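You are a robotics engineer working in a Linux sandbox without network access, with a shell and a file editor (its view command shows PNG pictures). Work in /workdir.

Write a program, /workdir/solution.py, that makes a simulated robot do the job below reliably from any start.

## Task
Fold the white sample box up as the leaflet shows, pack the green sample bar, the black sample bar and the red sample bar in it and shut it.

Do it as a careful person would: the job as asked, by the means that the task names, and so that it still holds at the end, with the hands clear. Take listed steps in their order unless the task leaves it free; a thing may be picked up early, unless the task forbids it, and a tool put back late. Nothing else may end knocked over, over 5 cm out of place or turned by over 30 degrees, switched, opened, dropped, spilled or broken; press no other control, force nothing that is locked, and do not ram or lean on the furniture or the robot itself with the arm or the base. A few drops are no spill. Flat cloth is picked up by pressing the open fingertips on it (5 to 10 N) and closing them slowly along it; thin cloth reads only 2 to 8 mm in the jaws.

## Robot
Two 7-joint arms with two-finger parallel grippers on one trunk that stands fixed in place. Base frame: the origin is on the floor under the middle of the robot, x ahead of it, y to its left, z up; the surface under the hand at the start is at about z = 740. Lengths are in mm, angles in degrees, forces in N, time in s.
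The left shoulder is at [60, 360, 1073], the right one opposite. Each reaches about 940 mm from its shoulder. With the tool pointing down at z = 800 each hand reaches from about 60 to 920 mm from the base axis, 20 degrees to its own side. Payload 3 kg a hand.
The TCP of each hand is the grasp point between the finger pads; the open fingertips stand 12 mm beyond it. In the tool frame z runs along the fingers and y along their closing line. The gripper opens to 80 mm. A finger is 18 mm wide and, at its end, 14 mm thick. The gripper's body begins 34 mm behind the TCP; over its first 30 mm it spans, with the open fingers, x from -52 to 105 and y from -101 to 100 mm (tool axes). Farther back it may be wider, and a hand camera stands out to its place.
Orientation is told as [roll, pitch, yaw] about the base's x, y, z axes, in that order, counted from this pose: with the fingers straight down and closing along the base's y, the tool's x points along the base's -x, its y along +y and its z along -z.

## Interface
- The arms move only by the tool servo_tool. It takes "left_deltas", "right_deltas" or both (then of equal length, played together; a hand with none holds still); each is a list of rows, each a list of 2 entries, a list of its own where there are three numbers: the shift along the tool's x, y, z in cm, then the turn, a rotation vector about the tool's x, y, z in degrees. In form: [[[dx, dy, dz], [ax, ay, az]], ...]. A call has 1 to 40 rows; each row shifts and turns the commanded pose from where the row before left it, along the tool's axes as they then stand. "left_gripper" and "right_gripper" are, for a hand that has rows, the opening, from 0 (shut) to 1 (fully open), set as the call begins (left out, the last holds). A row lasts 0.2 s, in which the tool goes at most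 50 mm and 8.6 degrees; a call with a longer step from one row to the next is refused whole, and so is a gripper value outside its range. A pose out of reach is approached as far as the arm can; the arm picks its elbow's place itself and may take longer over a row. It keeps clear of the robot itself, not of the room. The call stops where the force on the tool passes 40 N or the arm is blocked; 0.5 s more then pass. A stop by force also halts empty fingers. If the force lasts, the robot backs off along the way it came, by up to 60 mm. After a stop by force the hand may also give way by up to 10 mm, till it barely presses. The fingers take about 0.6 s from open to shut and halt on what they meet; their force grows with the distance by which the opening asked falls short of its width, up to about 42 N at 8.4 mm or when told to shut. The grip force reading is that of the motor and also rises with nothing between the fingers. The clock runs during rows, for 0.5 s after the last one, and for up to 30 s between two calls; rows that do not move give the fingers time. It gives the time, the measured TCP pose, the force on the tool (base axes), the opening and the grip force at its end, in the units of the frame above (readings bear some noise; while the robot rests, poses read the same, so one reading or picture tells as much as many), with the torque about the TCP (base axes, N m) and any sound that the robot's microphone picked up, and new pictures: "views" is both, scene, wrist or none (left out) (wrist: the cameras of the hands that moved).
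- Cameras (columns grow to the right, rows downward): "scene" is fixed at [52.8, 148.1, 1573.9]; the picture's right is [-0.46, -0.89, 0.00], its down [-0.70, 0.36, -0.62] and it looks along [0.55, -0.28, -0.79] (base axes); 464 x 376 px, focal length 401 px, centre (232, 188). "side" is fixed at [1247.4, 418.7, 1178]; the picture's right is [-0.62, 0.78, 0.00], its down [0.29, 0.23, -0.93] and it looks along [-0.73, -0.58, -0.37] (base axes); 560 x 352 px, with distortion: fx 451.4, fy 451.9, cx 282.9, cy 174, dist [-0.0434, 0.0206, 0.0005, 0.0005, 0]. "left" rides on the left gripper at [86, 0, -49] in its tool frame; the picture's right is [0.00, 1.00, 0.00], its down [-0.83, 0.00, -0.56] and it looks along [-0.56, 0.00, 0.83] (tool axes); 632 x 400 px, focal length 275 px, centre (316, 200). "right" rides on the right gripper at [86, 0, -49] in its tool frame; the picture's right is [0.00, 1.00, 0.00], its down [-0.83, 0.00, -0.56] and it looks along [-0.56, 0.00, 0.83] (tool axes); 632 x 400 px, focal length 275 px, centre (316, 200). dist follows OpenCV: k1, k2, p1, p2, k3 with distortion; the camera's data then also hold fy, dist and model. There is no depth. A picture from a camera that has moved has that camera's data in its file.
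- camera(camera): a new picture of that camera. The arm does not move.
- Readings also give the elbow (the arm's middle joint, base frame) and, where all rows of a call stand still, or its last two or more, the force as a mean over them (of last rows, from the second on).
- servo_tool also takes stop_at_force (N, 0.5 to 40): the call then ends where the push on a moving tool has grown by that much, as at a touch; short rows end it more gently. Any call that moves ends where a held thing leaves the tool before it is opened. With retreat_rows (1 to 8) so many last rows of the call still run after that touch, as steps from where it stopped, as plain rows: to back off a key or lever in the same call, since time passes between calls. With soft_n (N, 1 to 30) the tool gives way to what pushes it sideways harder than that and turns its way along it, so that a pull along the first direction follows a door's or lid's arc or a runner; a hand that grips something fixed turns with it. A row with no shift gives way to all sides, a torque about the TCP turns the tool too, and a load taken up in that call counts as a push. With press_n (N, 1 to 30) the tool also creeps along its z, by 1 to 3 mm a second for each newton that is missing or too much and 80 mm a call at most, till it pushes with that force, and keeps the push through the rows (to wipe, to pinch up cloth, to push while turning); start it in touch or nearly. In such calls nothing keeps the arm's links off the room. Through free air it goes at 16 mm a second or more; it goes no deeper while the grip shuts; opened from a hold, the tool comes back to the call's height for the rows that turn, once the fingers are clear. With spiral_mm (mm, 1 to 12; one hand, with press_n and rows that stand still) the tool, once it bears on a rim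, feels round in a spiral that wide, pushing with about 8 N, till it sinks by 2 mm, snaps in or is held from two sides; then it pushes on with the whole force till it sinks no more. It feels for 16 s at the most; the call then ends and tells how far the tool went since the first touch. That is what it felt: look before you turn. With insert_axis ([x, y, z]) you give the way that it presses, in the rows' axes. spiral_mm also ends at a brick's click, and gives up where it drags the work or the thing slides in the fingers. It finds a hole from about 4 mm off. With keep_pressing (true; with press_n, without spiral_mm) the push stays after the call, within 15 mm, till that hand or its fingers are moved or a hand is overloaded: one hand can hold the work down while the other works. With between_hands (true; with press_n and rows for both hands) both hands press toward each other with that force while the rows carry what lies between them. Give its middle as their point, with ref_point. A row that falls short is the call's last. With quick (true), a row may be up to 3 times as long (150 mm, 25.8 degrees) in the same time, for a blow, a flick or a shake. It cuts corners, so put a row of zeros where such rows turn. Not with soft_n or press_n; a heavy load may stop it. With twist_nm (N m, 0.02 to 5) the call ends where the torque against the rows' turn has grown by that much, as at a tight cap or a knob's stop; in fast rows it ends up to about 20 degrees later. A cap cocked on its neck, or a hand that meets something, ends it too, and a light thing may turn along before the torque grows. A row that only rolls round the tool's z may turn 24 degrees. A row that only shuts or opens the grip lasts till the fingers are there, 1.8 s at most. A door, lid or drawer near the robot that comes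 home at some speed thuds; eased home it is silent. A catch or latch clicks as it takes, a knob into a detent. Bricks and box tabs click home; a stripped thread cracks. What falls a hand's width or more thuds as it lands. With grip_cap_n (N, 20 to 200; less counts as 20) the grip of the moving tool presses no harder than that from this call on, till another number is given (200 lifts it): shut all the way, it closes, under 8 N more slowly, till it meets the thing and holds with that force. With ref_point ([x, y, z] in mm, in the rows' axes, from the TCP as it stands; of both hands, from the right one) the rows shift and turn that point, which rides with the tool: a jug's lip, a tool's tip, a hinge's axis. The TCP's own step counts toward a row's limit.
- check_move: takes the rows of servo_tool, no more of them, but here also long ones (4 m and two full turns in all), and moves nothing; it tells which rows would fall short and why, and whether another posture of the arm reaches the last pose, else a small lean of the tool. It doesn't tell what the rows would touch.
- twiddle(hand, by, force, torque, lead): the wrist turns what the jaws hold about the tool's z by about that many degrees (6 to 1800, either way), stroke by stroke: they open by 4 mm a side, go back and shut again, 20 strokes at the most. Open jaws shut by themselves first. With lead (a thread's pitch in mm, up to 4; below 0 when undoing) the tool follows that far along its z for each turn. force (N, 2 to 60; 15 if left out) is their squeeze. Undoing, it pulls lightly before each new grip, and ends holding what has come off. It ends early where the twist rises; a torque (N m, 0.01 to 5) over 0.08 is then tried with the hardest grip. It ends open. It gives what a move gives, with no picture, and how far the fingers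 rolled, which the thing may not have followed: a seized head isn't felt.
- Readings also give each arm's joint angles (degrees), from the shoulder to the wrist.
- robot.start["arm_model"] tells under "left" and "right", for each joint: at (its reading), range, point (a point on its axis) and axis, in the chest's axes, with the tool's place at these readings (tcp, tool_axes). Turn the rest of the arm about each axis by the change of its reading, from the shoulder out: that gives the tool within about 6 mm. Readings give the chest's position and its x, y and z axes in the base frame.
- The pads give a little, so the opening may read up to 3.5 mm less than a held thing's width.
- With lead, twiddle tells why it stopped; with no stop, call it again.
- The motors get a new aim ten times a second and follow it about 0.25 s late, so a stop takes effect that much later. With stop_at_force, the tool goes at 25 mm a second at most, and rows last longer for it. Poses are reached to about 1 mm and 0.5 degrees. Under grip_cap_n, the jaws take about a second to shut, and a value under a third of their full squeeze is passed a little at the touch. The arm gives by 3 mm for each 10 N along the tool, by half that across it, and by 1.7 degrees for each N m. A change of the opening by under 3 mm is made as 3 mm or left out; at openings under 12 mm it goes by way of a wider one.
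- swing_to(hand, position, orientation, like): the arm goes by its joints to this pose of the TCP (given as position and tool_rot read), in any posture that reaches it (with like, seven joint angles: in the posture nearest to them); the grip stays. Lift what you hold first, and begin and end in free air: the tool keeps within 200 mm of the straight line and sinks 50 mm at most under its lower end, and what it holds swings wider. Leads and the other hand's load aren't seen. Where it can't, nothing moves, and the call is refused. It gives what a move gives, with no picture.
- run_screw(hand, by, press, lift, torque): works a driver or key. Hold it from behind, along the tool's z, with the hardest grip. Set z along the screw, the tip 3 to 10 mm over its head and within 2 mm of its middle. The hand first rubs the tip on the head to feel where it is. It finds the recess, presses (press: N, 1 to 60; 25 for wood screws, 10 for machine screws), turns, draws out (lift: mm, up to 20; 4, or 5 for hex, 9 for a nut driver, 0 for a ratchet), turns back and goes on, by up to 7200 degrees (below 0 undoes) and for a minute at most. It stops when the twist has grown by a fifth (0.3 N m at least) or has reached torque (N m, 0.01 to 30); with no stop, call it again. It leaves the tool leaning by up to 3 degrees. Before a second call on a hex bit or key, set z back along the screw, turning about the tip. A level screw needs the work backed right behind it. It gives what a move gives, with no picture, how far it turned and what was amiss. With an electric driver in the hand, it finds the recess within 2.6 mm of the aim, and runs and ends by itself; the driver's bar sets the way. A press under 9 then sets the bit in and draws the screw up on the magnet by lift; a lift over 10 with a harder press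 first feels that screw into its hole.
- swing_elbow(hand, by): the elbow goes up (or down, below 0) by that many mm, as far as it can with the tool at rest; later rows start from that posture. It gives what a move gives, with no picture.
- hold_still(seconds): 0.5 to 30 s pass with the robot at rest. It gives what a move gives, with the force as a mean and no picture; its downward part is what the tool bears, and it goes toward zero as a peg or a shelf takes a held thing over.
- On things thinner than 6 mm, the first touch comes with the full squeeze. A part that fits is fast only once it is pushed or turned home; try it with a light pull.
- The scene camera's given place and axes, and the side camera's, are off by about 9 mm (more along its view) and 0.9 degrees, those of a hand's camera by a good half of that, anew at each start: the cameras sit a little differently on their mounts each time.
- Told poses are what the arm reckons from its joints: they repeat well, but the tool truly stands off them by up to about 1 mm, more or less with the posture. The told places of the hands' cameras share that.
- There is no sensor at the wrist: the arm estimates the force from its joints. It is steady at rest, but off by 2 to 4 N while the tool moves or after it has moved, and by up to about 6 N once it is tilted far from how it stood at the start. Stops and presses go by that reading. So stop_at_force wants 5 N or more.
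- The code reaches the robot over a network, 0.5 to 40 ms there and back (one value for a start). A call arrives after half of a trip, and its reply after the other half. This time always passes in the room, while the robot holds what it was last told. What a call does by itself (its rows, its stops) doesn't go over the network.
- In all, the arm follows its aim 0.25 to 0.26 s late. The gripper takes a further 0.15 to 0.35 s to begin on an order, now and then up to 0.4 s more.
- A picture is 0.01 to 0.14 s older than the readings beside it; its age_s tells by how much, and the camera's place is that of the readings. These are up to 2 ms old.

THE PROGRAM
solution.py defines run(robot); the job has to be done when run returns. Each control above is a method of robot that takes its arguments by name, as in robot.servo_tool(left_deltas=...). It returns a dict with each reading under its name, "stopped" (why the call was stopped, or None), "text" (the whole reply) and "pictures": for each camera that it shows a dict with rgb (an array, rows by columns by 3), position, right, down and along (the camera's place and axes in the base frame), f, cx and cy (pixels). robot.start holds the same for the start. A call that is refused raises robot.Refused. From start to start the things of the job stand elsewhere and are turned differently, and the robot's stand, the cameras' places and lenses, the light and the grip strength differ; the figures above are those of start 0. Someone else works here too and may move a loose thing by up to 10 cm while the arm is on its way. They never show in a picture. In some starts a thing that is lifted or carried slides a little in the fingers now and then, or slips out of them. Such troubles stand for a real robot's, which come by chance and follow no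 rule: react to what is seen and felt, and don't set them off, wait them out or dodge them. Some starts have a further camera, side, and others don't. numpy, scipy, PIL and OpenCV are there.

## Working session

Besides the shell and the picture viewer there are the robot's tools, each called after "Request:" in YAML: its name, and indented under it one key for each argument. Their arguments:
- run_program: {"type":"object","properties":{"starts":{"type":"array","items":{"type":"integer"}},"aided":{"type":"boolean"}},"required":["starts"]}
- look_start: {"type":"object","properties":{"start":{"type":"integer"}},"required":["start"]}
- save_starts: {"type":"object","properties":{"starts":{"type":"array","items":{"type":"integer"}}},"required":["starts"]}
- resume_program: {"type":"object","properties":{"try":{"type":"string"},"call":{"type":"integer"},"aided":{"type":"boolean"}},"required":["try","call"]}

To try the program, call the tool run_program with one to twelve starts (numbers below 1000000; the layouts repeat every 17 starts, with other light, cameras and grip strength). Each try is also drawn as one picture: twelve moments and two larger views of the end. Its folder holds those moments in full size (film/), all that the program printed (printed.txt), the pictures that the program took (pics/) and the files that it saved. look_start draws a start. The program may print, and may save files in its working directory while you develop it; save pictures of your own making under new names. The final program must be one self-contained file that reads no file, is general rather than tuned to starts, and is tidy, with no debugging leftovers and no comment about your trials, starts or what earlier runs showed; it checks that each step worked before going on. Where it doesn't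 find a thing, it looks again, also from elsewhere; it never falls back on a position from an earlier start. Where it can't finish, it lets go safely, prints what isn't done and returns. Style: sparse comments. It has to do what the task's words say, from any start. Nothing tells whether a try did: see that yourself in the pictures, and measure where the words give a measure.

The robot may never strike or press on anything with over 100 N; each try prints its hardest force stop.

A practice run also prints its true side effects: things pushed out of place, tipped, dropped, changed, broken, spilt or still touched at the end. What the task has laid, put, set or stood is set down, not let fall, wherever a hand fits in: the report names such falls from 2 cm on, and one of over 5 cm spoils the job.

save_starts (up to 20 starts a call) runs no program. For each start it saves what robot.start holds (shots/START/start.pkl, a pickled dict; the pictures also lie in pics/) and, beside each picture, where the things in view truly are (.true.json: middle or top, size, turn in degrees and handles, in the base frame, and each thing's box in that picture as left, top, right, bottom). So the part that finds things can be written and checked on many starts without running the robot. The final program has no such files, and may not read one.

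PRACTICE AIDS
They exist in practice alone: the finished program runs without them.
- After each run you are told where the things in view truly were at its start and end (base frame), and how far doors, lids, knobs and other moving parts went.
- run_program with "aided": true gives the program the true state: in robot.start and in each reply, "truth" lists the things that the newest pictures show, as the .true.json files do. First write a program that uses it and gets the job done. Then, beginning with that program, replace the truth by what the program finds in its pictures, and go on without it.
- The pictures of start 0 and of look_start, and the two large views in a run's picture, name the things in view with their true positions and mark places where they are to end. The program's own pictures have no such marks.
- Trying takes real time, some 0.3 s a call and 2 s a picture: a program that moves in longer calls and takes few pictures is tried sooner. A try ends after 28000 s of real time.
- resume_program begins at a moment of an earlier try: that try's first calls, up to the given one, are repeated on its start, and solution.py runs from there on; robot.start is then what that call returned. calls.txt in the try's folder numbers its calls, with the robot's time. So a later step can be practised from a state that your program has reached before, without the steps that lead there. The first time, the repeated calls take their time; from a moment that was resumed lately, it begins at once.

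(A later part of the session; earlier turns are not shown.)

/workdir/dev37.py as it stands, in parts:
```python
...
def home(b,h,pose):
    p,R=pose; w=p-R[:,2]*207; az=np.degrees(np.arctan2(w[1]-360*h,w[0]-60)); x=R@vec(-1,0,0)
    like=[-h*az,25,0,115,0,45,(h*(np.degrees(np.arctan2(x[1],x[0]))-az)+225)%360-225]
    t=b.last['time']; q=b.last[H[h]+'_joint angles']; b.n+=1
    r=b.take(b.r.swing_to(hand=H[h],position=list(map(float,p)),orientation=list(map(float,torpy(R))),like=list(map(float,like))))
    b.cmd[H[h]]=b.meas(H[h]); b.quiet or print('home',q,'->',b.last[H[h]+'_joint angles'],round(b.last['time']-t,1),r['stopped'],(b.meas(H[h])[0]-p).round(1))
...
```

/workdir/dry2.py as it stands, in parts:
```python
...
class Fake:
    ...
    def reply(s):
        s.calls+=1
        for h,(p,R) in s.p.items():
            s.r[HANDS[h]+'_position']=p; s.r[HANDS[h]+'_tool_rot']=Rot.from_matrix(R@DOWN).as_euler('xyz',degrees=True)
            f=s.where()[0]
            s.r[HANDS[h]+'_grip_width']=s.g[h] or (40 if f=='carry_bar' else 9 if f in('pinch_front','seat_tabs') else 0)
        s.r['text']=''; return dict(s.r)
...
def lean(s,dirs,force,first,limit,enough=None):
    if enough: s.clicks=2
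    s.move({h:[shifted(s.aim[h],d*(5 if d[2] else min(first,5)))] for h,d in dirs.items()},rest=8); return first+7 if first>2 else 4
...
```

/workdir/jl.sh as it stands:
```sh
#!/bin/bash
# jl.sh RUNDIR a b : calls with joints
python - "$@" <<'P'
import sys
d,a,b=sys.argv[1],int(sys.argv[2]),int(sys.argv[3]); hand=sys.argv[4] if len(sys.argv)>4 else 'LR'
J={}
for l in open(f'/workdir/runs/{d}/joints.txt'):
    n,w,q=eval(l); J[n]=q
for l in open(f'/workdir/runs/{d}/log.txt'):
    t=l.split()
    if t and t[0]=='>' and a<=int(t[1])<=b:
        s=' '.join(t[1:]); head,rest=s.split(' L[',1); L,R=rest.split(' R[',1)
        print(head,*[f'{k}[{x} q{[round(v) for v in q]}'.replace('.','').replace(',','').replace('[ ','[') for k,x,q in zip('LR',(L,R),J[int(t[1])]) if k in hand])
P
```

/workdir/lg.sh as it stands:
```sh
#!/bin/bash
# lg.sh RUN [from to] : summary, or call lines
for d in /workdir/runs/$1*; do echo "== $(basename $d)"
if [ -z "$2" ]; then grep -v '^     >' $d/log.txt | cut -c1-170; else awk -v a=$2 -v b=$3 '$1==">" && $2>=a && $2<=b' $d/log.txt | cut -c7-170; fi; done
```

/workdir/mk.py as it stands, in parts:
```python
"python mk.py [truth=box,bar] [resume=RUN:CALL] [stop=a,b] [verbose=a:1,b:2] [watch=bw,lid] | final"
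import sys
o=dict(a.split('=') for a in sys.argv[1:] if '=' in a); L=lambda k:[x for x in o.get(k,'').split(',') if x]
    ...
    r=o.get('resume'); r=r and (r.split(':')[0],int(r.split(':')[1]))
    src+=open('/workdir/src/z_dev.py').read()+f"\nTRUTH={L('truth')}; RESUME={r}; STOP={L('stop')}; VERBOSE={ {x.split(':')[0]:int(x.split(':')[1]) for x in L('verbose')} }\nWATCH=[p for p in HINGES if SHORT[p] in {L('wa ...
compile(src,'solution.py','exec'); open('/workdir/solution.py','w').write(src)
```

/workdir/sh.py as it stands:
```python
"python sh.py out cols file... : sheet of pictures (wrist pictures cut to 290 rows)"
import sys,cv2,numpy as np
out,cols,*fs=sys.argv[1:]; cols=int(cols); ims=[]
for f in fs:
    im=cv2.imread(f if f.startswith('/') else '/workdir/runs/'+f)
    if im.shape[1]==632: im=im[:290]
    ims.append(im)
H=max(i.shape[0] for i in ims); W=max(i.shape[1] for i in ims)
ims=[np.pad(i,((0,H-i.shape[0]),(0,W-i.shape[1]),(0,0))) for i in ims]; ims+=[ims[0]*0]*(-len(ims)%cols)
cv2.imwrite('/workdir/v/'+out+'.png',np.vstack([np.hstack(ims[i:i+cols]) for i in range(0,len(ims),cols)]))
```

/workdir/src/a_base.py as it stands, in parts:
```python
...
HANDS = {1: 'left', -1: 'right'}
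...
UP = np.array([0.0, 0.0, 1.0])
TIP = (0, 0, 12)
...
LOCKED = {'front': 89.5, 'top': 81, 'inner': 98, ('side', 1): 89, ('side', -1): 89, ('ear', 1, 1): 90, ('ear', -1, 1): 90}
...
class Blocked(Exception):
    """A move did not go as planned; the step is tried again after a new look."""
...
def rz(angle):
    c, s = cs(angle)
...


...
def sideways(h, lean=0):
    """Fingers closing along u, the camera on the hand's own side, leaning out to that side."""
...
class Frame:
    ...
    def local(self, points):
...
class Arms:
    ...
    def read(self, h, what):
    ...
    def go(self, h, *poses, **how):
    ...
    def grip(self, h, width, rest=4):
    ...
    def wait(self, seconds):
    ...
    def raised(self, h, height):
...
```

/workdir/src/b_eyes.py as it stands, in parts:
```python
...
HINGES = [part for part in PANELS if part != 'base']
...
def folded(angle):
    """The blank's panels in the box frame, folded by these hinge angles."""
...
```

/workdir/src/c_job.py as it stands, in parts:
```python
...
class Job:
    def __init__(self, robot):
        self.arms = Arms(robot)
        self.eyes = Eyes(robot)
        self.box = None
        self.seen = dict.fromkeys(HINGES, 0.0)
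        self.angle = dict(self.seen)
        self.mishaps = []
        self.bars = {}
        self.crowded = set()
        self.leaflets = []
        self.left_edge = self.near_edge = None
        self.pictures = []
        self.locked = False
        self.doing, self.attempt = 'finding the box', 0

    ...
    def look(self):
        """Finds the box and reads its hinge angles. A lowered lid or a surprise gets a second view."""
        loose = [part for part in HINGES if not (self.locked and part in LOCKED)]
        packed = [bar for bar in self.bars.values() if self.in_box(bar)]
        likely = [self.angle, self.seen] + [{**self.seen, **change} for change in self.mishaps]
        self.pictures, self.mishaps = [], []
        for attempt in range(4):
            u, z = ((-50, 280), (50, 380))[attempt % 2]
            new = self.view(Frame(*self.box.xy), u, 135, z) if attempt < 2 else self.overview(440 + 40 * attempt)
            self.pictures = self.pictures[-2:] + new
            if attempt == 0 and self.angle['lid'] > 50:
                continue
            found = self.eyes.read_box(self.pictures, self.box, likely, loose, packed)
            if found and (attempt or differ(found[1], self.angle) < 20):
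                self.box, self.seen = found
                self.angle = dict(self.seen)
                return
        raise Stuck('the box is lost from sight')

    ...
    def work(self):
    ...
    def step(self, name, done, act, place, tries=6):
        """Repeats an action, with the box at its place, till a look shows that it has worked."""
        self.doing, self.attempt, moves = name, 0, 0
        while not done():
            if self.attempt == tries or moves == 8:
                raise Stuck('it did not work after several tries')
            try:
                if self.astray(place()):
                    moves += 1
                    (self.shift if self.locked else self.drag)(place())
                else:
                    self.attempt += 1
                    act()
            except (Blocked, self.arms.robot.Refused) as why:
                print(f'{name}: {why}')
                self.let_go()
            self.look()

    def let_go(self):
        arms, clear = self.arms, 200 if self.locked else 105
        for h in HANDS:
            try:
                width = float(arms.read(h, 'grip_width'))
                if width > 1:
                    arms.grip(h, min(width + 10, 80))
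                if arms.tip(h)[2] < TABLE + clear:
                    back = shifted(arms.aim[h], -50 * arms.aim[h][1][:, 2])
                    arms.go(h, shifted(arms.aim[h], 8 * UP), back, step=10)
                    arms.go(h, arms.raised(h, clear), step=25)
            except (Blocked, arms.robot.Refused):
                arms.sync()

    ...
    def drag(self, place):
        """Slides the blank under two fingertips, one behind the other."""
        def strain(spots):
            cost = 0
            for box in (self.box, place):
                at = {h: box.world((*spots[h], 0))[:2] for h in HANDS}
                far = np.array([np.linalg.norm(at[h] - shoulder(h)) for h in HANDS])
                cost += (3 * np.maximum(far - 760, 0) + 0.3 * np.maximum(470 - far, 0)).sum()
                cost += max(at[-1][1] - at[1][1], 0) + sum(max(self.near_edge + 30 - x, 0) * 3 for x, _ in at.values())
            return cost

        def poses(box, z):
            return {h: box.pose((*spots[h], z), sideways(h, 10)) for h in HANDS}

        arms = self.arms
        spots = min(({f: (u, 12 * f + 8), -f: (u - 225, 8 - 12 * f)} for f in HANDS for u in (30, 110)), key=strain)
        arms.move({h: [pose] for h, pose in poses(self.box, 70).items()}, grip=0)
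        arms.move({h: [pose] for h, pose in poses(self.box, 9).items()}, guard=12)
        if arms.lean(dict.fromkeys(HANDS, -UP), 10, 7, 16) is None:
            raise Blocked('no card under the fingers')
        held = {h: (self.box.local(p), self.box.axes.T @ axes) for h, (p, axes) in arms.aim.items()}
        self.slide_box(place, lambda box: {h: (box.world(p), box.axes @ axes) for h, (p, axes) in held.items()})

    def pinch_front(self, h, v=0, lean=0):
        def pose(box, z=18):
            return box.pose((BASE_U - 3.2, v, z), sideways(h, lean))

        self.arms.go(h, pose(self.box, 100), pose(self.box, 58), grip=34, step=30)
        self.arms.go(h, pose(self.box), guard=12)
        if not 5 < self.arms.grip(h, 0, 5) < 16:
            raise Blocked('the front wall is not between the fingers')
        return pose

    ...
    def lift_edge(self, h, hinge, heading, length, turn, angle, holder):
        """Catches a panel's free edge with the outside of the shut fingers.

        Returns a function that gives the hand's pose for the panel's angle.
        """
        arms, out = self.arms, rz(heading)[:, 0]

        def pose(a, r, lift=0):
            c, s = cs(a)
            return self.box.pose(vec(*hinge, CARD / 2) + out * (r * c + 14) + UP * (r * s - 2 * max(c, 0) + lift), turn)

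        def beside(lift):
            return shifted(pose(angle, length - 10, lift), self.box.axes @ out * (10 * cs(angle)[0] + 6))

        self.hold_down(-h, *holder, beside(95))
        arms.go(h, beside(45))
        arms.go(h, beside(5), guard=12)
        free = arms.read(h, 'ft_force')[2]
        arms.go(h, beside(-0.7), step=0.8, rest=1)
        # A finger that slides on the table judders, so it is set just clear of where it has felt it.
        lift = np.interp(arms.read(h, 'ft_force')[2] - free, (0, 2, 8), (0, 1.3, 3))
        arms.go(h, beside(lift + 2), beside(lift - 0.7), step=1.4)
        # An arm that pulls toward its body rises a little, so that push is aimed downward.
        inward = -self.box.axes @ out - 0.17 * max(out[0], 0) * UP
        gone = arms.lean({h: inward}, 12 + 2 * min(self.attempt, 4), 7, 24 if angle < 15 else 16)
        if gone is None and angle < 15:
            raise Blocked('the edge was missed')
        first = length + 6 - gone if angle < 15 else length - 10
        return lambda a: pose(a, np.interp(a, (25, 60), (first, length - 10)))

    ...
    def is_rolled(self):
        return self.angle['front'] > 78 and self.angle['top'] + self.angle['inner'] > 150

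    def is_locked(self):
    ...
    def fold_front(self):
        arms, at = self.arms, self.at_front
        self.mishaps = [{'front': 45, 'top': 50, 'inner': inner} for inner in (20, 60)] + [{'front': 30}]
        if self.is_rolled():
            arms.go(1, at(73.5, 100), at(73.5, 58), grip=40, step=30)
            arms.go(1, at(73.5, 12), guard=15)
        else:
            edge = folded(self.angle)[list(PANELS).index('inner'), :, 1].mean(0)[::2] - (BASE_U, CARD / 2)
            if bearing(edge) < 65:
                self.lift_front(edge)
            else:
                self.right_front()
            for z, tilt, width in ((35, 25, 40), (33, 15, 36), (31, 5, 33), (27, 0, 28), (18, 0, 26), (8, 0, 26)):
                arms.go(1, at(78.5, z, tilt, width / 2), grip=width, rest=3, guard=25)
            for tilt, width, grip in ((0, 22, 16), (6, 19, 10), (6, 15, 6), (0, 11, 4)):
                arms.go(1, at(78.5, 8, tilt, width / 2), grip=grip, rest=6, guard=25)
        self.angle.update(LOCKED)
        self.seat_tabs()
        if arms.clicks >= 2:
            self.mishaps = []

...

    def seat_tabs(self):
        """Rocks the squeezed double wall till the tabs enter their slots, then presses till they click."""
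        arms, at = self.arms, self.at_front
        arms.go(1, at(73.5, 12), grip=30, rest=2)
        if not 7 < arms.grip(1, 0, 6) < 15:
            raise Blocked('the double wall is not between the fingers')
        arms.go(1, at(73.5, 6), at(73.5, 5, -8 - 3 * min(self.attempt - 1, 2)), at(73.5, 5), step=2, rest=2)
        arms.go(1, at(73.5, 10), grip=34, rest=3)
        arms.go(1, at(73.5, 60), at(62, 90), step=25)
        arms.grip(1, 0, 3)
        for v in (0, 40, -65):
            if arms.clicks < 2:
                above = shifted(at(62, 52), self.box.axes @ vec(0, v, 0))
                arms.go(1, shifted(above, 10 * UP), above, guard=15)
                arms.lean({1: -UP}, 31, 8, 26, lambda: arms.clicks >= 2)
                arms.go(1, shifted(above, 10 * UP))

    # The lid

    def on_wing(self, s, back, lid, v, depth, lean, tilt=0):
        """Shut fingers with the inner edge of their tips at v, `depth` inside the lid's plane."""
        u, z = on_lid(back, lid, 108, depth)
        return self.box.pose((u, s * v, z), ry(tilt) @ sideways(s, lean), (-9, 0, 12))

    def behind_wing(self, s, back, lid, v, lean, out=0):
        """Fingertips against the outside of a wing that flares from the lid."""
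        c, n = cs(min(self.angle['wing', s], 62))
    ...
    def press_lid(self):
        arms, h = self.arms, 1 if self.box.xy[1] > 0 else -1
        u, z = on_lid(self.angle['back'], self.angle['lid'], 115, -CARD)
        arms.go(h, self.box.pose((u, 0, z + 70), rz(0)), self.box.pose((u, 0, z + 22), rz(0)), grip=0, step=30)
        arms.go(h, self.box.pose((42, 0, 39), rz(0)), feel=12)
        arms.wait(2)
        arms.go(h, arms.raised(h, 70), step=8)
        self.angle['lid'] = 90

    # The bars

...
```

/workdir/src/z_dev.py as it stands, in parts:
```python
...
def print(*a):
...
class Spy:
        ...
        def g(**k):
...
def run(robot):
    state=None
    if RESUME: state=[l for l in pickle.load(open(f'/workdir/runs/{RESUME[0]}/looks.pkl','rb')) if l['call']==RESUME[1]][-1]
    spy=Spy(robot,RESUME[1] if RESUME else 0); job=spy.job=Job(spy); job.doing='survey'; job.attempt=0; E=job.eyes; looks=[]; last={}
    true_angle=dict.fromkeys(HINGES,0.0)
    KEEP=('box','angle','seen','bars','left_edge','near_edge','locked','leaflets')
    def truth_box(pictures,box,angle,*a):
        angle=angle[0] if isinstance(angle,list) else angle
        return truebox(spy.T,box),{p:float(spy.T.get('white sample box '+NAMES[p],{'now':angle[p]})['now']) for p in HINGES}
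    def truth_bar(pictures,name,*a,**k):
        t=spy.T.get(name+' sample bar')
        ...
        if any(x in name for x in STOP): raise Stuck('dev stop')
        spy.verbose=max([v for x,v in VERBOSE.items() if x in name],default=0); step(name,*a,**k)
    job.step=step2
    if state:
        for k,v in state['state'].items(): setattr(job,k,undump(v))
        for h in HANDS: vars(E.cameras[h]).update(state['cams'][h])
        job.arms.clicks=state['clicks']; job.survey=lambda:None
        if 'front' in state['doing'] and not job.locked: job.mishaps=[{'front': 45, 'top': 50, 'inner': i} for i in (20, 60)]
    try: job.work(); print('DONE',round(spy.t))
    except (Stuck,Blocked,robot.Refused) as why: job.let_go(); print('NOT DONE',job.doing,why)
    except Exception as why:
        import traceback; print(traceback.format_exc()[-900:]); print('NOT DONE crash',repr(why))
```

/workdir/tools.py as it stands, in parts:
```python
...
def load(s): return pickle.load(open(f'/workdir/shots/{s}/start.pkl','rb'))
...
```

```bash
cd /workdir && ./jl.sh 054_start8 146 163 L | cut -c1-70; ./lg.sh 054_start4 | head -5;  ./jl.sh 054_start4 27 33; ls runs/054_start0/pics/*.png | xargs -n1 basename | sed -n 24,36p | tr '\n' ' '; python sh.py a 2 054_start0/pics/163_left.png 054_start0/pics/164_right.png 054_start0/pics/166_left.png 054_start0/pics/167_right.png
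```

```text
146 fold_front L[61 15 41] F[-1 -1 4] g36 q[29 37 -1 107 11 50 -69]
147 fold_front L[63 14 40] F[-5 2 15] g34 q[33 34 -3 115 8 36 -66]
148 fold_front L[65 14 39] F[-6 5 24] g31 q[35 33 -5 119 6 28 -63]
149 fold_front L[66 15 19] F[-3 1 3] g26 q[34 35 -5 118 6 27 -64]
150 fold_front L[66 15 8] F[-0 0 2] g26 q[34 37 -4 117 6 26 -64]
151 fold_front L[68 15 9] F[0 0 2] g18 q[34 37 -4 117 6 27 -64]
152 fold_front L[69 16 9] F[-0 0 0] g13 q[31 38 -2 113 8 34 -66]
153 fold_front L[72 15 9] F[-0 0 1] g10 q[31 39 -2 112 8 35 -66]
154 fold_front L[74 15 9] F[-1 1 2] g9 q[33 38 -4 116 6 27 -64]
155 seat_tabs L[74 15 12] F[0 0 -0] g30 q[33 37 -4 116 6 27 -64]
156 seat_tabs L[74 16 12] F[1 0 -0] g9 q[33 37 -4 116 5 27 -64]
157 seat_tabs L[74 15 8] F[-0 1 7] g9 q[33 38 -4 116 5 27 -64]
158 seat_tabs L[74 16 10] F[1 1 1] g34 q[33 37 -4 116 5 27 -64]
159 seat_tabs L[62 16 90] F[-0 -2 -1] g34 q[35 26 -6 120 4 34 -63]
160 seat_tabs L[62 16 90] F[-0 -2 -0] g0 q[35 26 -6 120 4 34 -63]
161 seat_tabs L[62 15 52] F[-0 0 -1] g0 q[35 31 -5 120 5 30 -63]
162 seat_tabs L[63 15 48] F[-2 2 7] g0 q[34 31 -5 120 5 29 -63]
163 seat_tabs L[63 15 47] F[-3 3 14] g0 q[34 31 -5 120 5 29 -63]
== 054_start4
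16 22s survey 0 (609,-185,36)   
26 42s up a side 0 (515,-118,14) lf=5  
folding up a side: out of reach
31 50s up a side 0 (515,-118,14)   
27 drag L[-78 83 159] F[-2 1 -2] g0 q[43 12 6 131 3 32 -36] R[36 -38 149] F[1 2 -1] g0 q[-9 16 31 129 -3 36 -75]
28 view L[-17 143 280] F[-2 -1 -1] g0 q[37 0 3 125 0 55 -50] R[-81 -119 280] F[0 2 -1] g0 q[-15 -22 29 146 13 55 -85]
29 straighten L[-17 143 280] F[-1 -2 -1] g0 q[37 0 3 125 0 55 -50] R[-80 -120 280] F[0 1 -0] g0 q[15 -20 0 146 0 54 -75]
32 drag L[-74 72 158] F[-2 -0 -0] g0 q[41 14 7 129 2 33 -36] R[38 -47 148] F[-1 1 -1] g0 q[-9 16 30 129 -3 37 -76]
33 view L[-17 144 280] F[-1 -2 0] g0 q[36 0 5 125 0 55 -50] R[-80 -119 281] F[-1 1 -1] g0 q[-12 -22 26 145 12 55 -84]
107_right.png 123_left.png 124_right.png 138_left.png 139_right.png 152_left.png 153_right.png 198_left.png 199_right.png 202_left.png 203_right.png 235_left.png 236_right.png [ WARN:0@0.008] global loadsave.cpp:275 findDecoder imread_('/workdir/runs/054_start0/pics/163_left.png'): can't open/read file: check file path/integrity
Traceback (most recent call last):
  File "/workdir/sh.py", line 6, in <module>
    if im.shape[1]==632: im=im[:290]
       ^^^^^^^^
AttributeError: 'NoneType' object has no attribute 'shape'
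```

```bash
cd /workdir && python sh.py a 2 054_start0/pics/198_left.png 054_start0/pics/199_right.png 054_start0/pics/202_left.png 054_start0/pics/203_right.png; cat lk.py; ./jl.sh 054_start8 137 145 | sed 's/q\[[^]]*\]//g'
```

```text
from vt import *
import glob,json
from tools import pic
def undump(x):
    if isinstance(x,tuple): return (Frame if x[0]=='F' else Bar)(*x[1:])
    if isinstance(x,dict): return {k:undump(v) for k,v in x.items()}
    return [undump(v) for v in x] if isinstance(x,list) else x
class Run:
    def __init__(s,name):
        s.name=name; s.d=f'/workdir/runs/{name}'; s.looks=pickle.load(open(s.d+'/looks.pkl','rb')); s.shots=pickle.load(open(s.d+'/shots.pkl','rb'))
        s.files=sorted(f for f in glob.glob(s.d+'/pics/*.png') if f.endswith(('left.png','right.png')) and '/000_' not in f)
        s.files.sort(key=lambda f:int(f.split('/')[-1].split('_')[0])); assert len(s.files)==len(s.shots),(len(s.files),len(s.shots))
        s.by={n:(f,h) for (n,h,_,_),f in zip(s.shots,s.files)}
        s.E=Eyes(R())
        A=s.pics([n for n,*_ in s.shots[:6]]); s.E.calibrate(A,truebox(s.looks[0]['truth']) if s.looks[0]['truth'] else undump(s.looks[0]['state']['box']))
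    def pics(s,calls): return pics(s.E,[dict(pic(s.by[n][0]),hand=s.by[n][1]) for n in calls])
    def look(s,i):
        l=s.looks[i]; T=l['truth']; st=undump(l['state'])
        ang={p:float(T['white sample box '+NAMES[p]]['now']) if 'white sample box '+NAMES[p] in T else None for p in HINGES}
        return s.pics([n for n,_ in l['shots']]),Frame(*l['before']['box']),dict(l['before']['angle']),truebox(T) if 'white sample box' in T else None,ang,st
    def bars(s,i):
        T=s.looks[i]['truth']; return {k:Bar(*T[k+' sample bar']['centre'][:2],T[k+' sample bar']['yaw']+90,T[k+' sample bar']['foot_top_z'][0]-TABLE) for k in SLOTS if k+' sample bar' in T}
137 lift_edge L[180 16 1] F[10 -0 1] g0  R[-43 -12 5] F[-1 -5 20] g0 
138 lift_edge L[180 17 1] F[11 -0 1] g0  R[-44 -12 5] F[-2 -5 20] g0 
139 lift_edge L[179 17 1] F[12 0 0] g0  R[-45 -12 5] F[-4 -5 21] g0 
140 lift_front L[116 17 70] F[6 3 0] g0  R[-45 -11 5] F[-4 -4 20] g0 
141 lift_front L[119 16 68] F[3 -0 1] g38  R[-45 -11 5] F[-4 -5 20] g0 
142 lift_front L[61 15 44] F[-1 -1 8] g39  R[-45 -11 5] F[-4 -4 20] g0 
143 lift_front L[61 15 49] F[3 -2 1] g44  R[-45 -11 5] F[-4 -5 20] g0 
144 lift_front L[61 15 49] F[2 -2 2] g44  R[-101 -120 110] F[-0 -1 -0] g0 
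145 fold_front L[61 15 47] F[1 -2 5] g40  R[-101 -120 110] F[-0 -1 -0] g0 
```

View /workdir/v/a.png

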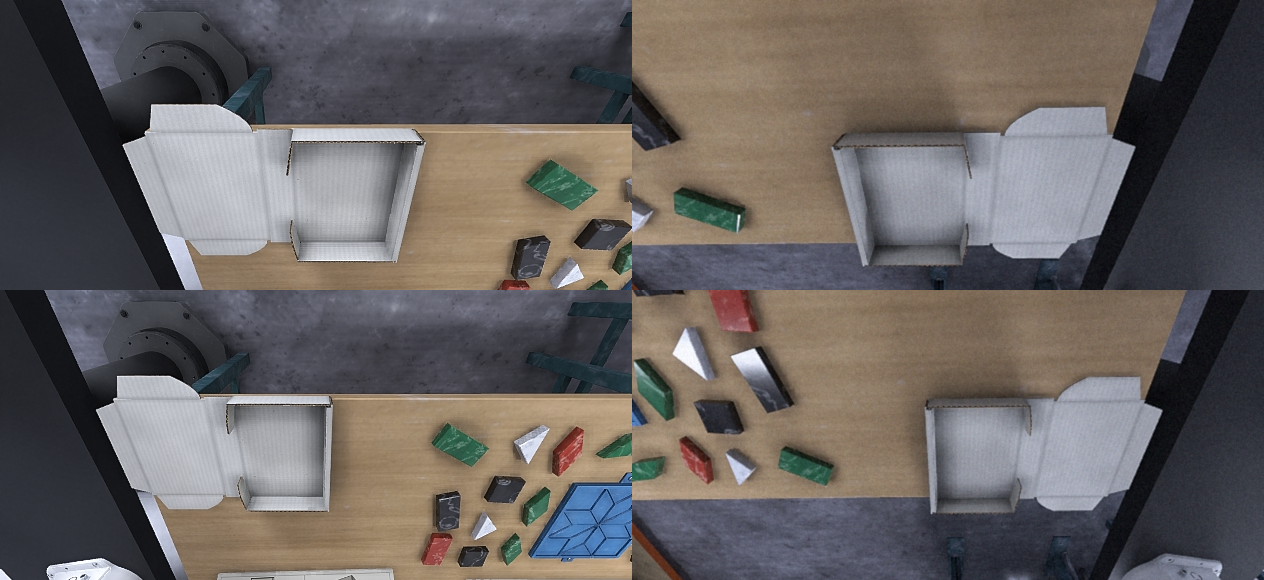

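```bash
cd /workdir && ./lg.sh 054_start6 | sed -n '/the flap/,$p' | grep -v "^  .*\[" | cut -c1-90; ./jl.sh 054_start6 266 281 L | cut -c1-50; ./jl.sh 054_start6 303 306 R;  python - <<'P'
import pickle
S=pickle.load(open('/workdir/runs/054_start6/shots.pkl','rb')); last=None
for n,h,d,T in S:
    if 'bar' in d:
        cur={k[:3]:(v['centre'][:2],v['yaw']) for k,v in T.items() if 'bar' in k}
        for k,v in cur.items():
            if last is None or last.get(k)!=v: print(n,k,v,end='; ')
        last={**(last or {}),**cur}
P
```

```text
255 615s up the flap 1 (576,50,-1) lf=99  
278 663s up a wing 1 (576,51,-0) w+=10  
297 708s up a wing 2 (577,52,1) w+=48  
   ! 306 stopped in row 4 (right hand): the force on the tool passed its limit 
folding up a wing: stopped in row 4 (right hand): the force on the tool passed its limit a
315 740s up a wing 1 (578,52,0)   
332 777s up a wing 2 (578,50,-1) w-=50  
341 794s the back wall 0 (546,58,-0)   
356 835s the back wall 1 (547,57,0) bw=35  
362 850s the back wall 1 (547,57,0)   
372 872s the green bar 1 (547,57,0)   
382 892s the green bar 2 (547,57,0)   
395 919s the green bar 3 (547,57,0)   
405 944s the black bar 1 (547,57,0)   
packing the black bar: the bar has moved
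415 961s the black bar 2 (547,57,0)   
425 982s the black bar 3 (547,57,0)   
439 1011s the black bar 4 (547,57,0)   
448 1030s the red bar 1 (548,60,0)   
459 1053s the red bar 2 (548,60,0)   
packing the red bar: the bar has moved
469 1070s the red bar 3 (548,60,0)   
480 1091s the red bar 4 (548,60,0)   
494 1120s the red bar 5 (548,60,0)   
510 1154s the lid 1 (552,59,0) bw=88 lid=77 w+=87 w-=87 ERR lf-22 
520 1178s the lid 2 (552,59,0) lid=92 ERR lf-35 w+-9 w--8 
DONE 1178
266 lift_edge L[-206 141 -1] F[-1 9 1] g0 q[26 20 
267 lift_edge L[-206 139 -1] F[-1 12 1] g0 q[26 20
268 lift_edge L[-206 139 -1] F[-2 13 2] g0 q[26 20
269 fold_over L[-206 101 27] F[-1 1 -0] g0 q[25 15
270 fold_over L[-206 146 96] F[0 1 -1] g0 q[13 -4 
271 view L[-51 133 280] F[-1 0 -0] g0 q[18 -6 2 13
272 straighten L[-51 133 280] F[-1 0 -0] g0 q[18 -
275 view L[48 136 380] F[-1 1 -1] g0 q[16 6 1 102 
276 straighten L[48 136 380] F[-1 -0 -0] g0 q[16 6
279 hold_down L[-205 149 99] F[-1 0 -2] g0 q[16 -4
280 hold_down L[-205 149 99] F[-0 0 -2] g0 q[16 -4
281 hold_down L[-205 149 99] F[-0 0 -2] g0 q[16 -4
303 lift_edge R[-206 -147 5] F[-0 -1 1] g0 q[35 22 3 151 -9 7 46]
304 lift_edge R[-206 -147 0] F[0 -3 2] g0 q[36 23 2 151 -9 6 46]
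305 lift_edge R[-205 -147 1] F[1 -1 2] g0 q[36 23 2 151 -9 6 46]
365 gre ([863.0, 33.0], -101.0); 365 bla ([887.0, -113.0], 163.0); 365 red ([850.0, -226.0], -13.0); 371 gre ([793.0, 55.0], -100.0); 381 gre ([763.0, 64.0], -101.0); 394 gre ([543.0, 98.0], -89.0); 404 bla ([811.0, -128.0], 159.0); 424 bla ([790.0, -150.0], 158.0); 438 bla ([543.0, 17.0], -90.0); 447 gre ([543.0, 125.0], -86.0); 447 bla ([544.0, -2.0], -89.0); 458 red ([811.0, -196.0], -11.0); 479 red ([804.0, -189.0], -11.0); 493 red ([544.0, 60.0], 91.0); 
```

```bash
cd /workdir && python - <<'P'
p='src/c_job.py'; s=open(p).read()
def R(a,b):
    global s
    assert s.count(a)==1,(s.count(a),a); s=s.replace(a,b)
R("""        loose = [part for part in HINGES if not (self.locked and part in LOCKED)]
""","""        fixed = LOCKED if self.locked else ('top', 'inner') if self.arms.clicks >= 2 else ()
        loose = [part for part in HINGES if part not in fixed]
""")
R("""        return self.angle['front'] > 78 and self.angle['top'] + self.angle['inner'] > 150
""","""        return self.angle['front'] > 76  # only its tabs keep the wall from springing back
""")
R("""        else:
            edge = folded(""","""        else:
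            arms.clicks = 0
            edge = folded(""")
R("(0, 2, 8), (0, 1.3, 3))","(0, 1, 8), (0.3, 1.2, 3))")
R("cost += max(at[-1][1] - at[1][1], 0) + sum(","cost += 3 * max(at[-1][1] - at[1][1], 0) + sum(")
R("""        spots = min(({f: (u, 12 * f + 8), -f: (u - 225, 8 - 12 * f)} for f in HANDS for u in (30, 110)), key=strain)
""","""        options = [{f: (u, 12 * f + 8), -f: (u - 225, 8 - 12 * f)} for f in HANDS for u in (30, 110)]
        spots = sorted(options, key=strain)[self.refusals % len(options)]
""")
R("self.doing, self.attempt, moves = name, 0, 0","self.doing, self.attempt, self.refusals, moves = name, 0, 0, 0")
R("self.doing, self.attempt = 'finding the box', 0","self.doing, self.attempt, self.refusals = 'finding the box', 0, 0")
R("""                print(f'{name}: {why}')
""","""                print(f'{name}: {why}')
                self.refusals += 'out of reach' in str(why)
""")
R("if not 5 < self.arms.grip(h, 0, 5) < 16:","if not 7 < self.arms.grip(h, 5, 5) < 16:")
R("""        arms.go(h, self.box.pose((42, 0, 39), rz(0)), feel=12)
        arms.wait(2)
        arms.go(h, arms.raised(h, 70), step=8)
""","""        arms.go(h, self.box.pose((42, 0, 39), rz(0)), feel=12)
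        arms.wait(2)
        arms.go(h, arms.raised(h, 60), self.box.pose((71, 0, 54), rz(0)), step=8)
        arms.lean({h: -UP}, 15, 8, 20)
        arms.go(h, arms.raised(h, 70), step=8)
""")
open(p,'w').write(s)
P
python dry2.py 4,6 8 | grep -v j6; python mk.py resume=054_start8:125 verbose=front:2 watch=fw,wt,iw,s-,fe-,fe+ stop=creasing
```

```text
creasing a back ear: the front wall is not between the fingers
creasing a back ear: the front wall is not between the fingers
creasing a back ear: the front wall is not between the fingers
creasing a back ear: the front wall is not between the fingers
creasing a back ear: the front wall is not between the fingers
creasing a back ear: the front wall is not between the fingers
creasing a back ear: the front wall is not between the fingers
creasing a back ear: the front wall is not between the fingersTraceback (most recent call last):
  File "/workdir/dry2.py", line 84, in <module>
    job.doing='survey'; job.work()
                        ~~~~~~~~^^
  File "<string>", line 881, in work
  File "<string>", line 897, in step
Stuck: it did not work after several tries
```

Request:
resume_program:
  try: "054_start8"
  call: 125
  aided: true

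```text
start 8: the program ran to its end; ended at 577 s after 157 calls; force stops 0; side effects: carton front is still touched; carton inner is still touched; picture: runs/055_start8/film.png
truly, at the start (base frame, mm): white sample box middle [569.0, -18.0, 741.0], turned 99.0 degrees; green sample bar middle [831.0, 69.0, 749.0], turned 25.0 degrees; white sample box inside top [567.0, -18.0, 743.0], turned 99.0 degrees; black sample bar middle [819.0, -60.0, 749.0], turned -30.0 degrees; red sample bar middle [818.0, -175.0, 749.0], turned 96.0 degrees; sample box leaflet middle [564.0, -351.0, 873.0], turned -169.0 degrees; white sample box right side middle [551.0, 99.0, 741.0], turned to 0.0 degrees (shut 90.0, open 0.0); white sample box right front ear middle [651.0, 114.0, 741.0], turned to -0.0 degrees (shut 90.0, open 0.0); white sample box right back ear middle [455.0, 85.0, 741.0], turned to 0.0 degrees (shut 90.0, open 0.0); white sample box front wall middle [666.0, -3.0, 741.0], turned to -0.0 degrees (shut 90.0, open 0.0); white sample box wall top middle [691.0, 1.0, 741.0], turned to -0.0 degrees (shut 90.0, open 0.0); white sample box back wall middle [472.0, -32.0, 741.0], turned to -0.0 degrees (shut 90.0, open 0.0); white sample box inner wall middle [715.0, 4.0, 741.0], turned to 0.0 degrees (shut 90.0, open 0.0); white sample box right lid wing middle [361.0, 61.0, 741.0], turned to 0.0 degrees (shut 90.0, open 0.0); white sample box left side middle [586.0, -134.0, 741.0], turned to 0.0 degrees (shut 90.0, open 0.0); white sample box lid middle [380.0, -46.0, 741.0], turned to 0.0 degrees (shut 90.0, open 0.0)
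truly, at the end (base frame, mm): white sample box middle [499.0, 100.0, 1085.0], turned 91.0 degrees; green sample bar middle [831.0, 69.0, 749.0], turned 25.0 degrees; white sample box inside top [496.0, 99.0, 1086.0], turned 91.0 degrees; black sample bar middle [819.0, -60.0, 749.0], turned -30.0 degrees; red sample bar middle [818.0, -175.0, 749.0], turned 96.0 degrees; white sample box front wall middle [565.0, 92.0, 1130.0], turned to 88.6 degrees (shut 90.0, open 0.0); white sample box inner wall middle [553.0, 91.0, 1130.0], turned to 99.7 degrees (shut 90.0, open 0.0); white sample box wall top middle [555.0, 87.0, 1150.0], turned to 66.6 degrees (shut 90.0, open 0.0); white sample box right front ear middle [559.0, 160.0, 1144.0], turned to 89.4 degrees (shut 90.0, open 0.0); white sample box left front ear middle [562.0, 23.0, 1115.0], turned to 89.4 degrees (shut 90.0, open 0.0); white sample box right side middle [489.0, 190.0, 1126.0], turned to 87.8 degrees (shut 90.0, open 0.0); white sample box left side middle [494.0, 0.0, 1085.0], turned to 87.8 degrees (shut 90.0, open 0.0); white sample box right back ear middle [415.0, 170.0, 1096.0], turned to 77.7 degrees (shut 90.0, open 0.0); white sample box back wall middle [406.0, 104.0, 1053.0], turned to -2.9 degrees (shut 90.0, open 0.0); white sample box left back ear middle [423.0, 27.0, 1067.0], turned to 87.6 degrees (shut 90.0, open 0.0); white sample box lid middle [321.0, 110.0, 1016.0], turned to -2.4 degrees (shut 90.0, open 0.0)
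truly, parts that move: white sample box right side turns from 90 (shut) to 0 (open) degrees: 0 at the start, -1 to 136 on the way, 87.8 at the end; white sample box right front ear turns from 90 (shut) to 0 (open) degrees: -0 at the start, -3.3 to 139.5 on the way, 89.4 at the end; white sample box right back ear turns from 90 (shut) to 0 (open) degrees: 0 at the start, -3.3 to 136 on the way, 77.7 at the end; white sample box front wall turns from 90 (shut) to 0 (open) degrees: -0 at the start, -2 to 91.5 on the way, 88.6 at the end; white sample box wall top turns from 90 (shut) to 0 (open) degrees: -0 at the start, -0.1 to 89.4 on the way, 66.6 at the end; white sample box back wall turns from 90 (shut) to 0 (open) degrees: -0 at the start, -3.1 to 0.3 on the way, -2.9 at the end; white sample box inner wall turns from 90 (shut) to 0 (open) degrees: 0 at the start, 0 to 109.6 on the way, 99.7 at the end; white sample box right lid wing turns from 90 (shut) to 0 (open) degrees: 0 at the start, 0 to 0.1 on the way, 0.1 at the end
NOT DONE rolling over the front wall the box is lost from sight
```

```bash
cd /workdir && ./lg.sh 055 | cut -c1-120; ./lg.sh 055 152 205 | sed 's/R\[.*g0 fw/fw/; s/\.//g' | cut -c1-110
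```

```text
== 055_start8
128 324s survey 0 (504,59,1) iw=4 s+=77 fe+=81 be+=79 s-=72 fe-=81 be-=79  
NOT DONE rolling over the front wall the box is lost from sight
== 055_start8
 152 lift_edge L[181 17 1] F[ 4 -0 3] g0 fw=0 wt=0 iw=1 fe+=81 s-=72 fe-=81 box[0 2]
 154 lift_edge L[180 17 1] F[ 9 -1 1] g0 fw=0 wt=0 iw=1 fe+=81 s-=72 fe-=81 box[0 2]
 156 lift_edge L[180 18 1] F[11 -0 1] g0 fw=0 wt=0 iw=1 fe+=81 s-=72 fe-=81 box[-1 3]
 158 lift_edge L[179 18 1] F[13 -1 1] g0 fw=0 wt=0 iw=1 fe+=81 s-=72 fe-=81 box[-1 3]
 160 lift_front L[117 18 69] F[ 3 2 -1] g0 fw=30 wt=61 iw=12 fe+=81 s-=72 fe-=81 box[-2 3]
 162 lift_front L[119 17 67] F[4 1 0] g38 fw=39 wt=72 iw=11 fe+=81 s-=72 fe-=81 box[-2 3]
 164 lift_front L[61 16 43] F[-0 -1 8] g39 fw=90 wt=74 iw=9 fe+=117 s-=81 fe-=124 box[-2 3]
 166 lift_front L[61 16 48] F[ 4 -3 0] g44 fw=92 wt=61 iw=6 fe+=103 s-=78 fe-=109 box[-2 3]
 168 lift_front L[61 16 48] F[ 3 -2 2] g44 fw=89 wt=62 iw=6 fe+=100 s-=78 fe-=106 box[-3 2]
 170 fold_front L[61 16 45] F[ 2 -2 3] g40 fw=88 wt=71 iw=10 fe+=101 s-=82 fe-=109 box[-3 2]
 172 fold_front L[61 16 40] F[-1 -0 6] g36 fw=88 wt=85 iw=12 fe+=100 s-=90 fe-=110 box[-1 2]
 174 fold_front L[62 15 40] F[-5 4 17] g34 fw=88 wt=89 iw=14 fe+=98 s-=92 fe-=107 box[0 2]
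 176 fold_front L[65 15 39] F[-10 4 27] g31 fw=87 wt=78 iw=36 fe+=91 s-=92 fe-=104 box[1 2]
 178 fold_front L[66 16 18] F[0 2 4] g26 fw=88 wt=80 iw=72 fe+=89 s-=88 fe-=89 box[-1 3]
 180 fold_front L[66 16 8] F[3 1 4] g26 fw=88 wt=84 iw=73 fe+=89 s-=88 fe-=89 box[0 3]
 182 fold_front L[67 16 8] F[2 1 3] g18 fw=89 wt=77 iw=92 fe+=90 s-=88 fe-=90 box[-2 3]
 184 fold_front L[69 16 8] F[ 0 1 -1] g10 fw=90 wt=70 iw=108 fe+=90 s-=88 fe-=90 box[-4 2]
 186 fold_front L[72 16 8] F[-0 -1 -0] g10 fw=90 wt=70 iw=108 fe+=90 s-=88 fe-=90 box[-1 3]
 188 fold_front L[73 16 7] F[ 1 1 -1] g9 fw=90 wt=72 iw=109 fe+=90 s-=88 fe-=90 box[0 2]
 190 seat_tabs L[74 16 11] F[ 0 0 -2] g30 fw=87 wt=63 iw=87 fe+=89 s-=88 fe-=89 box[9 3]
 192 seat_tabs L[74 16 11] F[ 1 0 -1] g9 fw=90 wt=70 iw=110 fe+=90 s-=88 fe-=90 box[0 3]
 194 seat_tabs L[74 15 8] F[ 0 -0 9] g9 fw=90 wt=72 iw=108 fe+=90 s-=88 fe-=90 box[1 2]
 196 seat_tabs L[74 16 10] F[ 0 -1 2] g34 fw=86 wt=61 iw=81 fe+=89 s-=88 fe-=89 box[11 3]
 198 seat_tabs L[62 16 89] F[-0 -1 -2] g35 fw=85 wt=54 iw=84 fe+=89 s-=87 fe-=89 box[2 2]
 200 seat_tabs L[62 16 89] F[ 0 -1 -2] g9 fw=90 wt=73 iw=107 fe+=90 s-=88 fe-=90 box[-11 2]
 202 seat_tabs L[63 16 51] F[-1 -1 0] g9 fw=90 wt=73 iw=107 fe+=90 s-=88 fe-=90 box[-11 2]
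 204 seat_tabs L[62 16 43] F[-1 1 -1] g9 fw=90 wt=73 iw=107 fe+=90 s-=88 fe-=90 box[-11 2]
```

```bash
cd /workdir
python - <<'P'
p='src/z_dev.py'; s=open(p).read()
s=s.replace("if l['call']==RESUME[1]][-1]","if l['call']<=RESUME[1]][-1]")
s=s.replace("try: job.work(); print","try: experiment(job,spy) if 'experiment' in globals() else job.work(); print")
open(p,'w').write(s)
p='mk.py'; s=open(p).read()
s=s.replace("compile(src,","src+=open(o['exp']).read() if 'exp' in o else ''\ncompile(src,")
open(p,'w').write(s)
p='dry2.py'; s=open(p).read()
s=s.replace("s.r[HANDS[h]+'_grip_width']=s.g[h] or (","s.r[HANDS[h]+'_grip_width']=(s.g[h]>5)*s.g[h] or (").replace("('pinch_front','seat_tabs')","('pinch_front','start_tabs')")
open(p,'w').write(s)
P
cat > src/x_rock.py <<'E'

def experiment(job,spy):
    spy.verbose=2; arms,at=job.arms,job.at_front
    arms.go(1,at(73.5,7.5),grip=0,rest=5)
    arms.lean({1:-UP},14,4,14)
    z=job.box.local(arms.aim[1][0]+arms.aim[1][1]@TIP)[2]
    for t in (-4,-8,-12,-16): arms.go(1,at(73.5,z,t),rest=2)
    arms.go(1,at(73.5,8,-16),grip=20,rest=4)
    arms.go(1,at(73.5,10,0),grip=60,rest=4)
E
python mk.py resume=055_start8:189 watch=fw,wt,iw exp=src/x_rock.py
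```

```text
(no output)
```

Request:
resume_program:
  try: "055_start8"
  call: 189
  aided: true

```text
start 8: the program ran to its end; ended at 402 s after 20 calls; force stops 0; side effects: carton inner is still touched; picture: runs/056_start8/film.png
truly, at the start (base frame, mm): white sample box middle [569.0, -18.0, 741.0], turned 99.0 degrees; green sample bar middle [831.0, 69.0, 749.0], turned 25.0 degrees; white sample box inside top [567.0, -18.0, 743.0], turned 99.0 degrees; black sample bar middle [819.0, -60.0, 749.0], turned -30.0 degrees; red sample bar middle [818.0, -175.0, 749.0], turned 96.0 degrees; sample box leaflet middle [564.0, -351.0, 873.0], turned -169.0 degrees; white sample box right side middle [551.0, 99.0, 741.0], turned to 0.0 degrees (shut 90.0, open 0.0); white sample box right front ear middle [651.0, 114.0, 741.0], turned to -0.0 degrees (shut 90.0, open 0.0); white sample box right back ear middle [455.0, 85.0, 741.0], turned to 0.0 degrees (shut 90.0, open 0.0); white sample box front wall middle [666.0, -3.0, 741.0], turned to -0.0 degrees (shut 90.0, open 0.0); white sample box wall top middle [691.0, 1.0, 741.0], turned to -0.0 degrees (shut 90.0, open 0.0); white sample box back wall middle [472.0, -32.0, 741.0], turned to -0.0 degrees (shut 90.0, open 0.0); white sample box inner wall middle [715.0, 4.0, 741.0], turned to 0.0 degrees (shut 90.0, open 0.0); white sample box right lid wing middle [361.0, 61.0, 741.0], turned to 0.0 degrees (shut 90.0, open 0.0); white sample box left side middle [586.0, -134.0, 741.0], turned to 0.0 degrees (shut 90.0, open 0.0); white sample box lid middle [380.0, -46.0, 741.0], turned to 0.0 degrees (shut 90.0, open 0.0)
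truly, at the end (base frame, mm): white sample box middle [505.0, 60.0, 742.0], turned 90.0 degrees; green sample bar middle [831.0, 69.0, 749.0], turned 25.0 degrees; white sample box inside top [503.0, 59.0, 743.0], turned 90.0 degrees; black sample bar middle [819.0, -60.0, 749.0], turned -30.0 degrees; red sample bar middle [818.0, -175.0, 749.0], turned 96.0 degrees; white sample box front wall middle [595.0, 60.0, 759.0], turned to 53.5 degrees (shut 90.0, open 0.0); white sample box inner wall middle [586.0, 60.0, 789.0], turned to 63.2 degrees (shut 90.0, open 0.0); white sample box wall top middle [607.0, 60.0, 780.0], turned to 46.5 degrees (shut 90.0, open 0.0); white sample box right front ear middle [582.0, 133.0, 767.0], turned to 81.3 degrees (shut 90.0, open 0.0); white sample box left front ear middle [583.0, -13.0, 767.0], turned to 81.7 degrees (shut 90.0, open 0.0); white sample box left back ear middle [428.0, -17.0, 766.0], turned to 78.9 degrees (shut 90.0, open 0.0); white sample box right side middle [505.0, 159.0, 763.0], turned to 81.0 degrees (shut 90.0, open 0.0); white sample box left side middle [506.0, -40.0, 763.0], turned to 80.8 degrees (shut 90.0, open 0.0); white sample box left lid wing middle [312.0, -50.0, 742.0], turned to 0.0 degrees (shut 90.0, open 0.0); white sample box right back ear middle [426.0, 135.0, 766.0], turned to 78.1 degrees (shut 90.0, open 0.0); white sample box back wall middle [407.0, 59.0, 741.0], turned to -0.0 degrees (shut 90.0, open 0.0)
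truly, parts that move: white sample box right side turns from 90 (shut) to 0 (open) degrees: 0 at the start, 0 to 90.1 on the way, 81 at the end; white sample box right front ear turns from 90 (shut) to 0 (open) degrees: -0 at the start, -0 to 116.8 on the way, 81.3 at the end; white sample box right back ear turns from 90 (shut) to 0 (open) degrees: 0 at the start, 0 to 78.6 on the way, 78.1 at the end; white sample box front wall turns from 90 (shut) to 0 (open) degrees: -0 at the start, -0 to 91.5 on the way, 53.5 at the end; white sample box wall top turns from 90 (shut) to 0 (open) degrees: -0 at the start, -0 to 89.4 on the way, 46.5 at the end; white sample box back wall turns from 90 (shut) to 0 (open) degrees: -0 at the start, -1.5 to 0.2 on the way, -0 at the end; white sample box inner wall turns from 90 (shut) to 0 (open) degrees: 0 at the start, 0 to 109.5 on the way, 63.2 at the end; white sample box right lid wing turns from 90 (shut) to 0 (open) degrees: 0 at the start, 0 to 0.1 on the way, 0.1 at the end
DONE 402
```

```bash
cd /workdir && ./lg.sh 056 | cut -c1-120; ./lg.sh 056 152 260 | sed 's/R\[.*g0 fw/fw/; s/\.//g' | cut -c1-110
```

```text
== 056_start8
DONE 402
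== 056_start8
 191 experiment L[73 15 7] F[ 1 0 -0] g9 fw=90 wt=71 iw=110 box[0 2]
 193 experiment L[74 14 6] F[-0 3 6] g9 fw=90 wt=71 iw=109 box[0 2]
 195 experiment L[74 14 6] F[1 1 9] g9 fw=90 wt=71 iw=109 box[0 2]
 197 experiment L[74 14 6] F[-2 2 15] g9 fw=90 wt=71 iw=109 box[0 2]
 199 experiment L[74 14 6] F[ 2 4 11] g9 fw=91 wt=74 iw=106 box[0 2]
 201 experiment L[75 14 6] F[ 2 0 11] g10 fw=91 wt=77 iw=104 box[0 2]
 203 experiment L[74 14 5] F[ 4 1 10] g11 fw=91 wt=78 iw=103 box[-1 2]
 205 experiment L[74 14 6] F[ 3 1 12] g12 fw=91 wt=78 iw=103 box[-1 2]
 207 experiment L[73 15 9] F[-1 1 3] g20 fw=90 wt=71 iw=109 box[-6 2]
 209 experiment L[73 15 11] F[-0 2 1] g60 fw=54 wt=46 iw=63 box[1 3]
```

```bash
cd /workdir && python - <<'P'
p='src/c_job.py'; s=open(p).read()
def R(a,b):
    global s
    assert s.count(a)==1,(s.count(a),a); s=s.replace(a,b)
a=s.index("    def seat_tabs(self):"); b=s.index("    # The lid\n")
s=s[:a]+'''    def seat_tabs(self):
        """The left hand rocks the squeezed double wall to start the tabs in their slots; the right presses them home."""
        def above(v, z):
            return self.box.pose((64, v, z), sideways(-1, 30))

        def clicked():
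            return arms.clicks >= 2

        arms, at = self.arms, self.at_front
        if not 7 < arms.grip(1, 0) < 15:
            raise Blocked('the double wall is not between the fingers')
        arms.go(-1, arms.raised(-1, 110), above(-140, 110), above(-66, 70), grip=0)
        arms.go(-1, above(-66, 58), guard=15)
        arms.go(1, at(73.5, 2), at(73.5, 2, -10), step=2, rest=2)
        arms.lean({-1: -UP}, 14, 6, 22, clicked)
        arms.go(1, at(73.5, 8, -10), grip=20, rest=4)
        arms.go(1, at(73.5, 14), grip=70, rest=3)
        if not clicked():
            arms.lean({-1: -UP}, 18, 2, 14, clicked)
        arms.go(1, at(73.5, 100, lean=10), step=25)
        arms.go(-1, above(-66, 65), above(-100, 110), step=20)

'''+s[b:]
R("arms.go(1, at(73.5, 12), guard=15)","arms.go(1, at(73.5, 8), guard=15)")
R("arms.grip(h, min(width + 10, 80))","arms.grip(h, 80 if width > 8 and not self.locked else min(width + 10, 80))")
open(p,'w').write(s)
p='dry2.py'; s=open(p).read()
s=s.replace("('pinch_front','start_tabs')","('pinch_front','seat_tabs')")
open(p,'w').write(s)
P
python dry2.py 4,8 8 | grep -v j6;python dry2.py 3 8 50,51,60 | grep front;  python mk.py resume=054_start8:125 verbose=front:2 watch=fw,wt,iw stop=creasing
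```

```text
  slide green [834. -71.] [ 774. -101.]
  slide black [ 893. -207.] [ 813. -247.]
  slide red [ 830. -381.] [ 820. -351.]
start 4 time 686 calls 269
   ('ng up a side', 'hh') (7, ('l7-body', 'fold_over', 290))
   ('e front wall', 'arm') (149, (('l7', 'fore'), 'seat_tabs', 440))
   ('e front wall', 'card') (1, ('body-wt', 'seat_tabs', 439))
  slide green [831.  69.] [771.  89.]
  slide black [819. -60.] [769. -90.]
  slide red [ 818. -175.] [ 798. -175.]
start 8 time 687 calls 269
   ('ng up a side', 'arm') (170, (('fore', 'l7'), 'slide_box', 196))
   ('ng up a side', 'hh') (7, ('l7-body', 'fold_over', 290))
   ('e front wall', 'card') (1, ('body-wt', 'seat_tabs', 439))
   ('e front wall', 'arm') (163, (('l7', 'fore'), 'seat_tabs', 440))
   ('he back wall', 'reach') (-2, ((1, [-37.0, -37.0, 59.0, 173.0, 89.0, 68.0, -141.0]), 'pinch_front', 229))
   (' the red bar', 'leaf') (23, ('body', 'carry_bar', 674))
   ('e front wall', 'card') (-1, ('body-iw', 'fold_front', 389))
   ('e front wall', 'arm') (148, (('l7', 'fore'), 'seat_tabs', 440))
```

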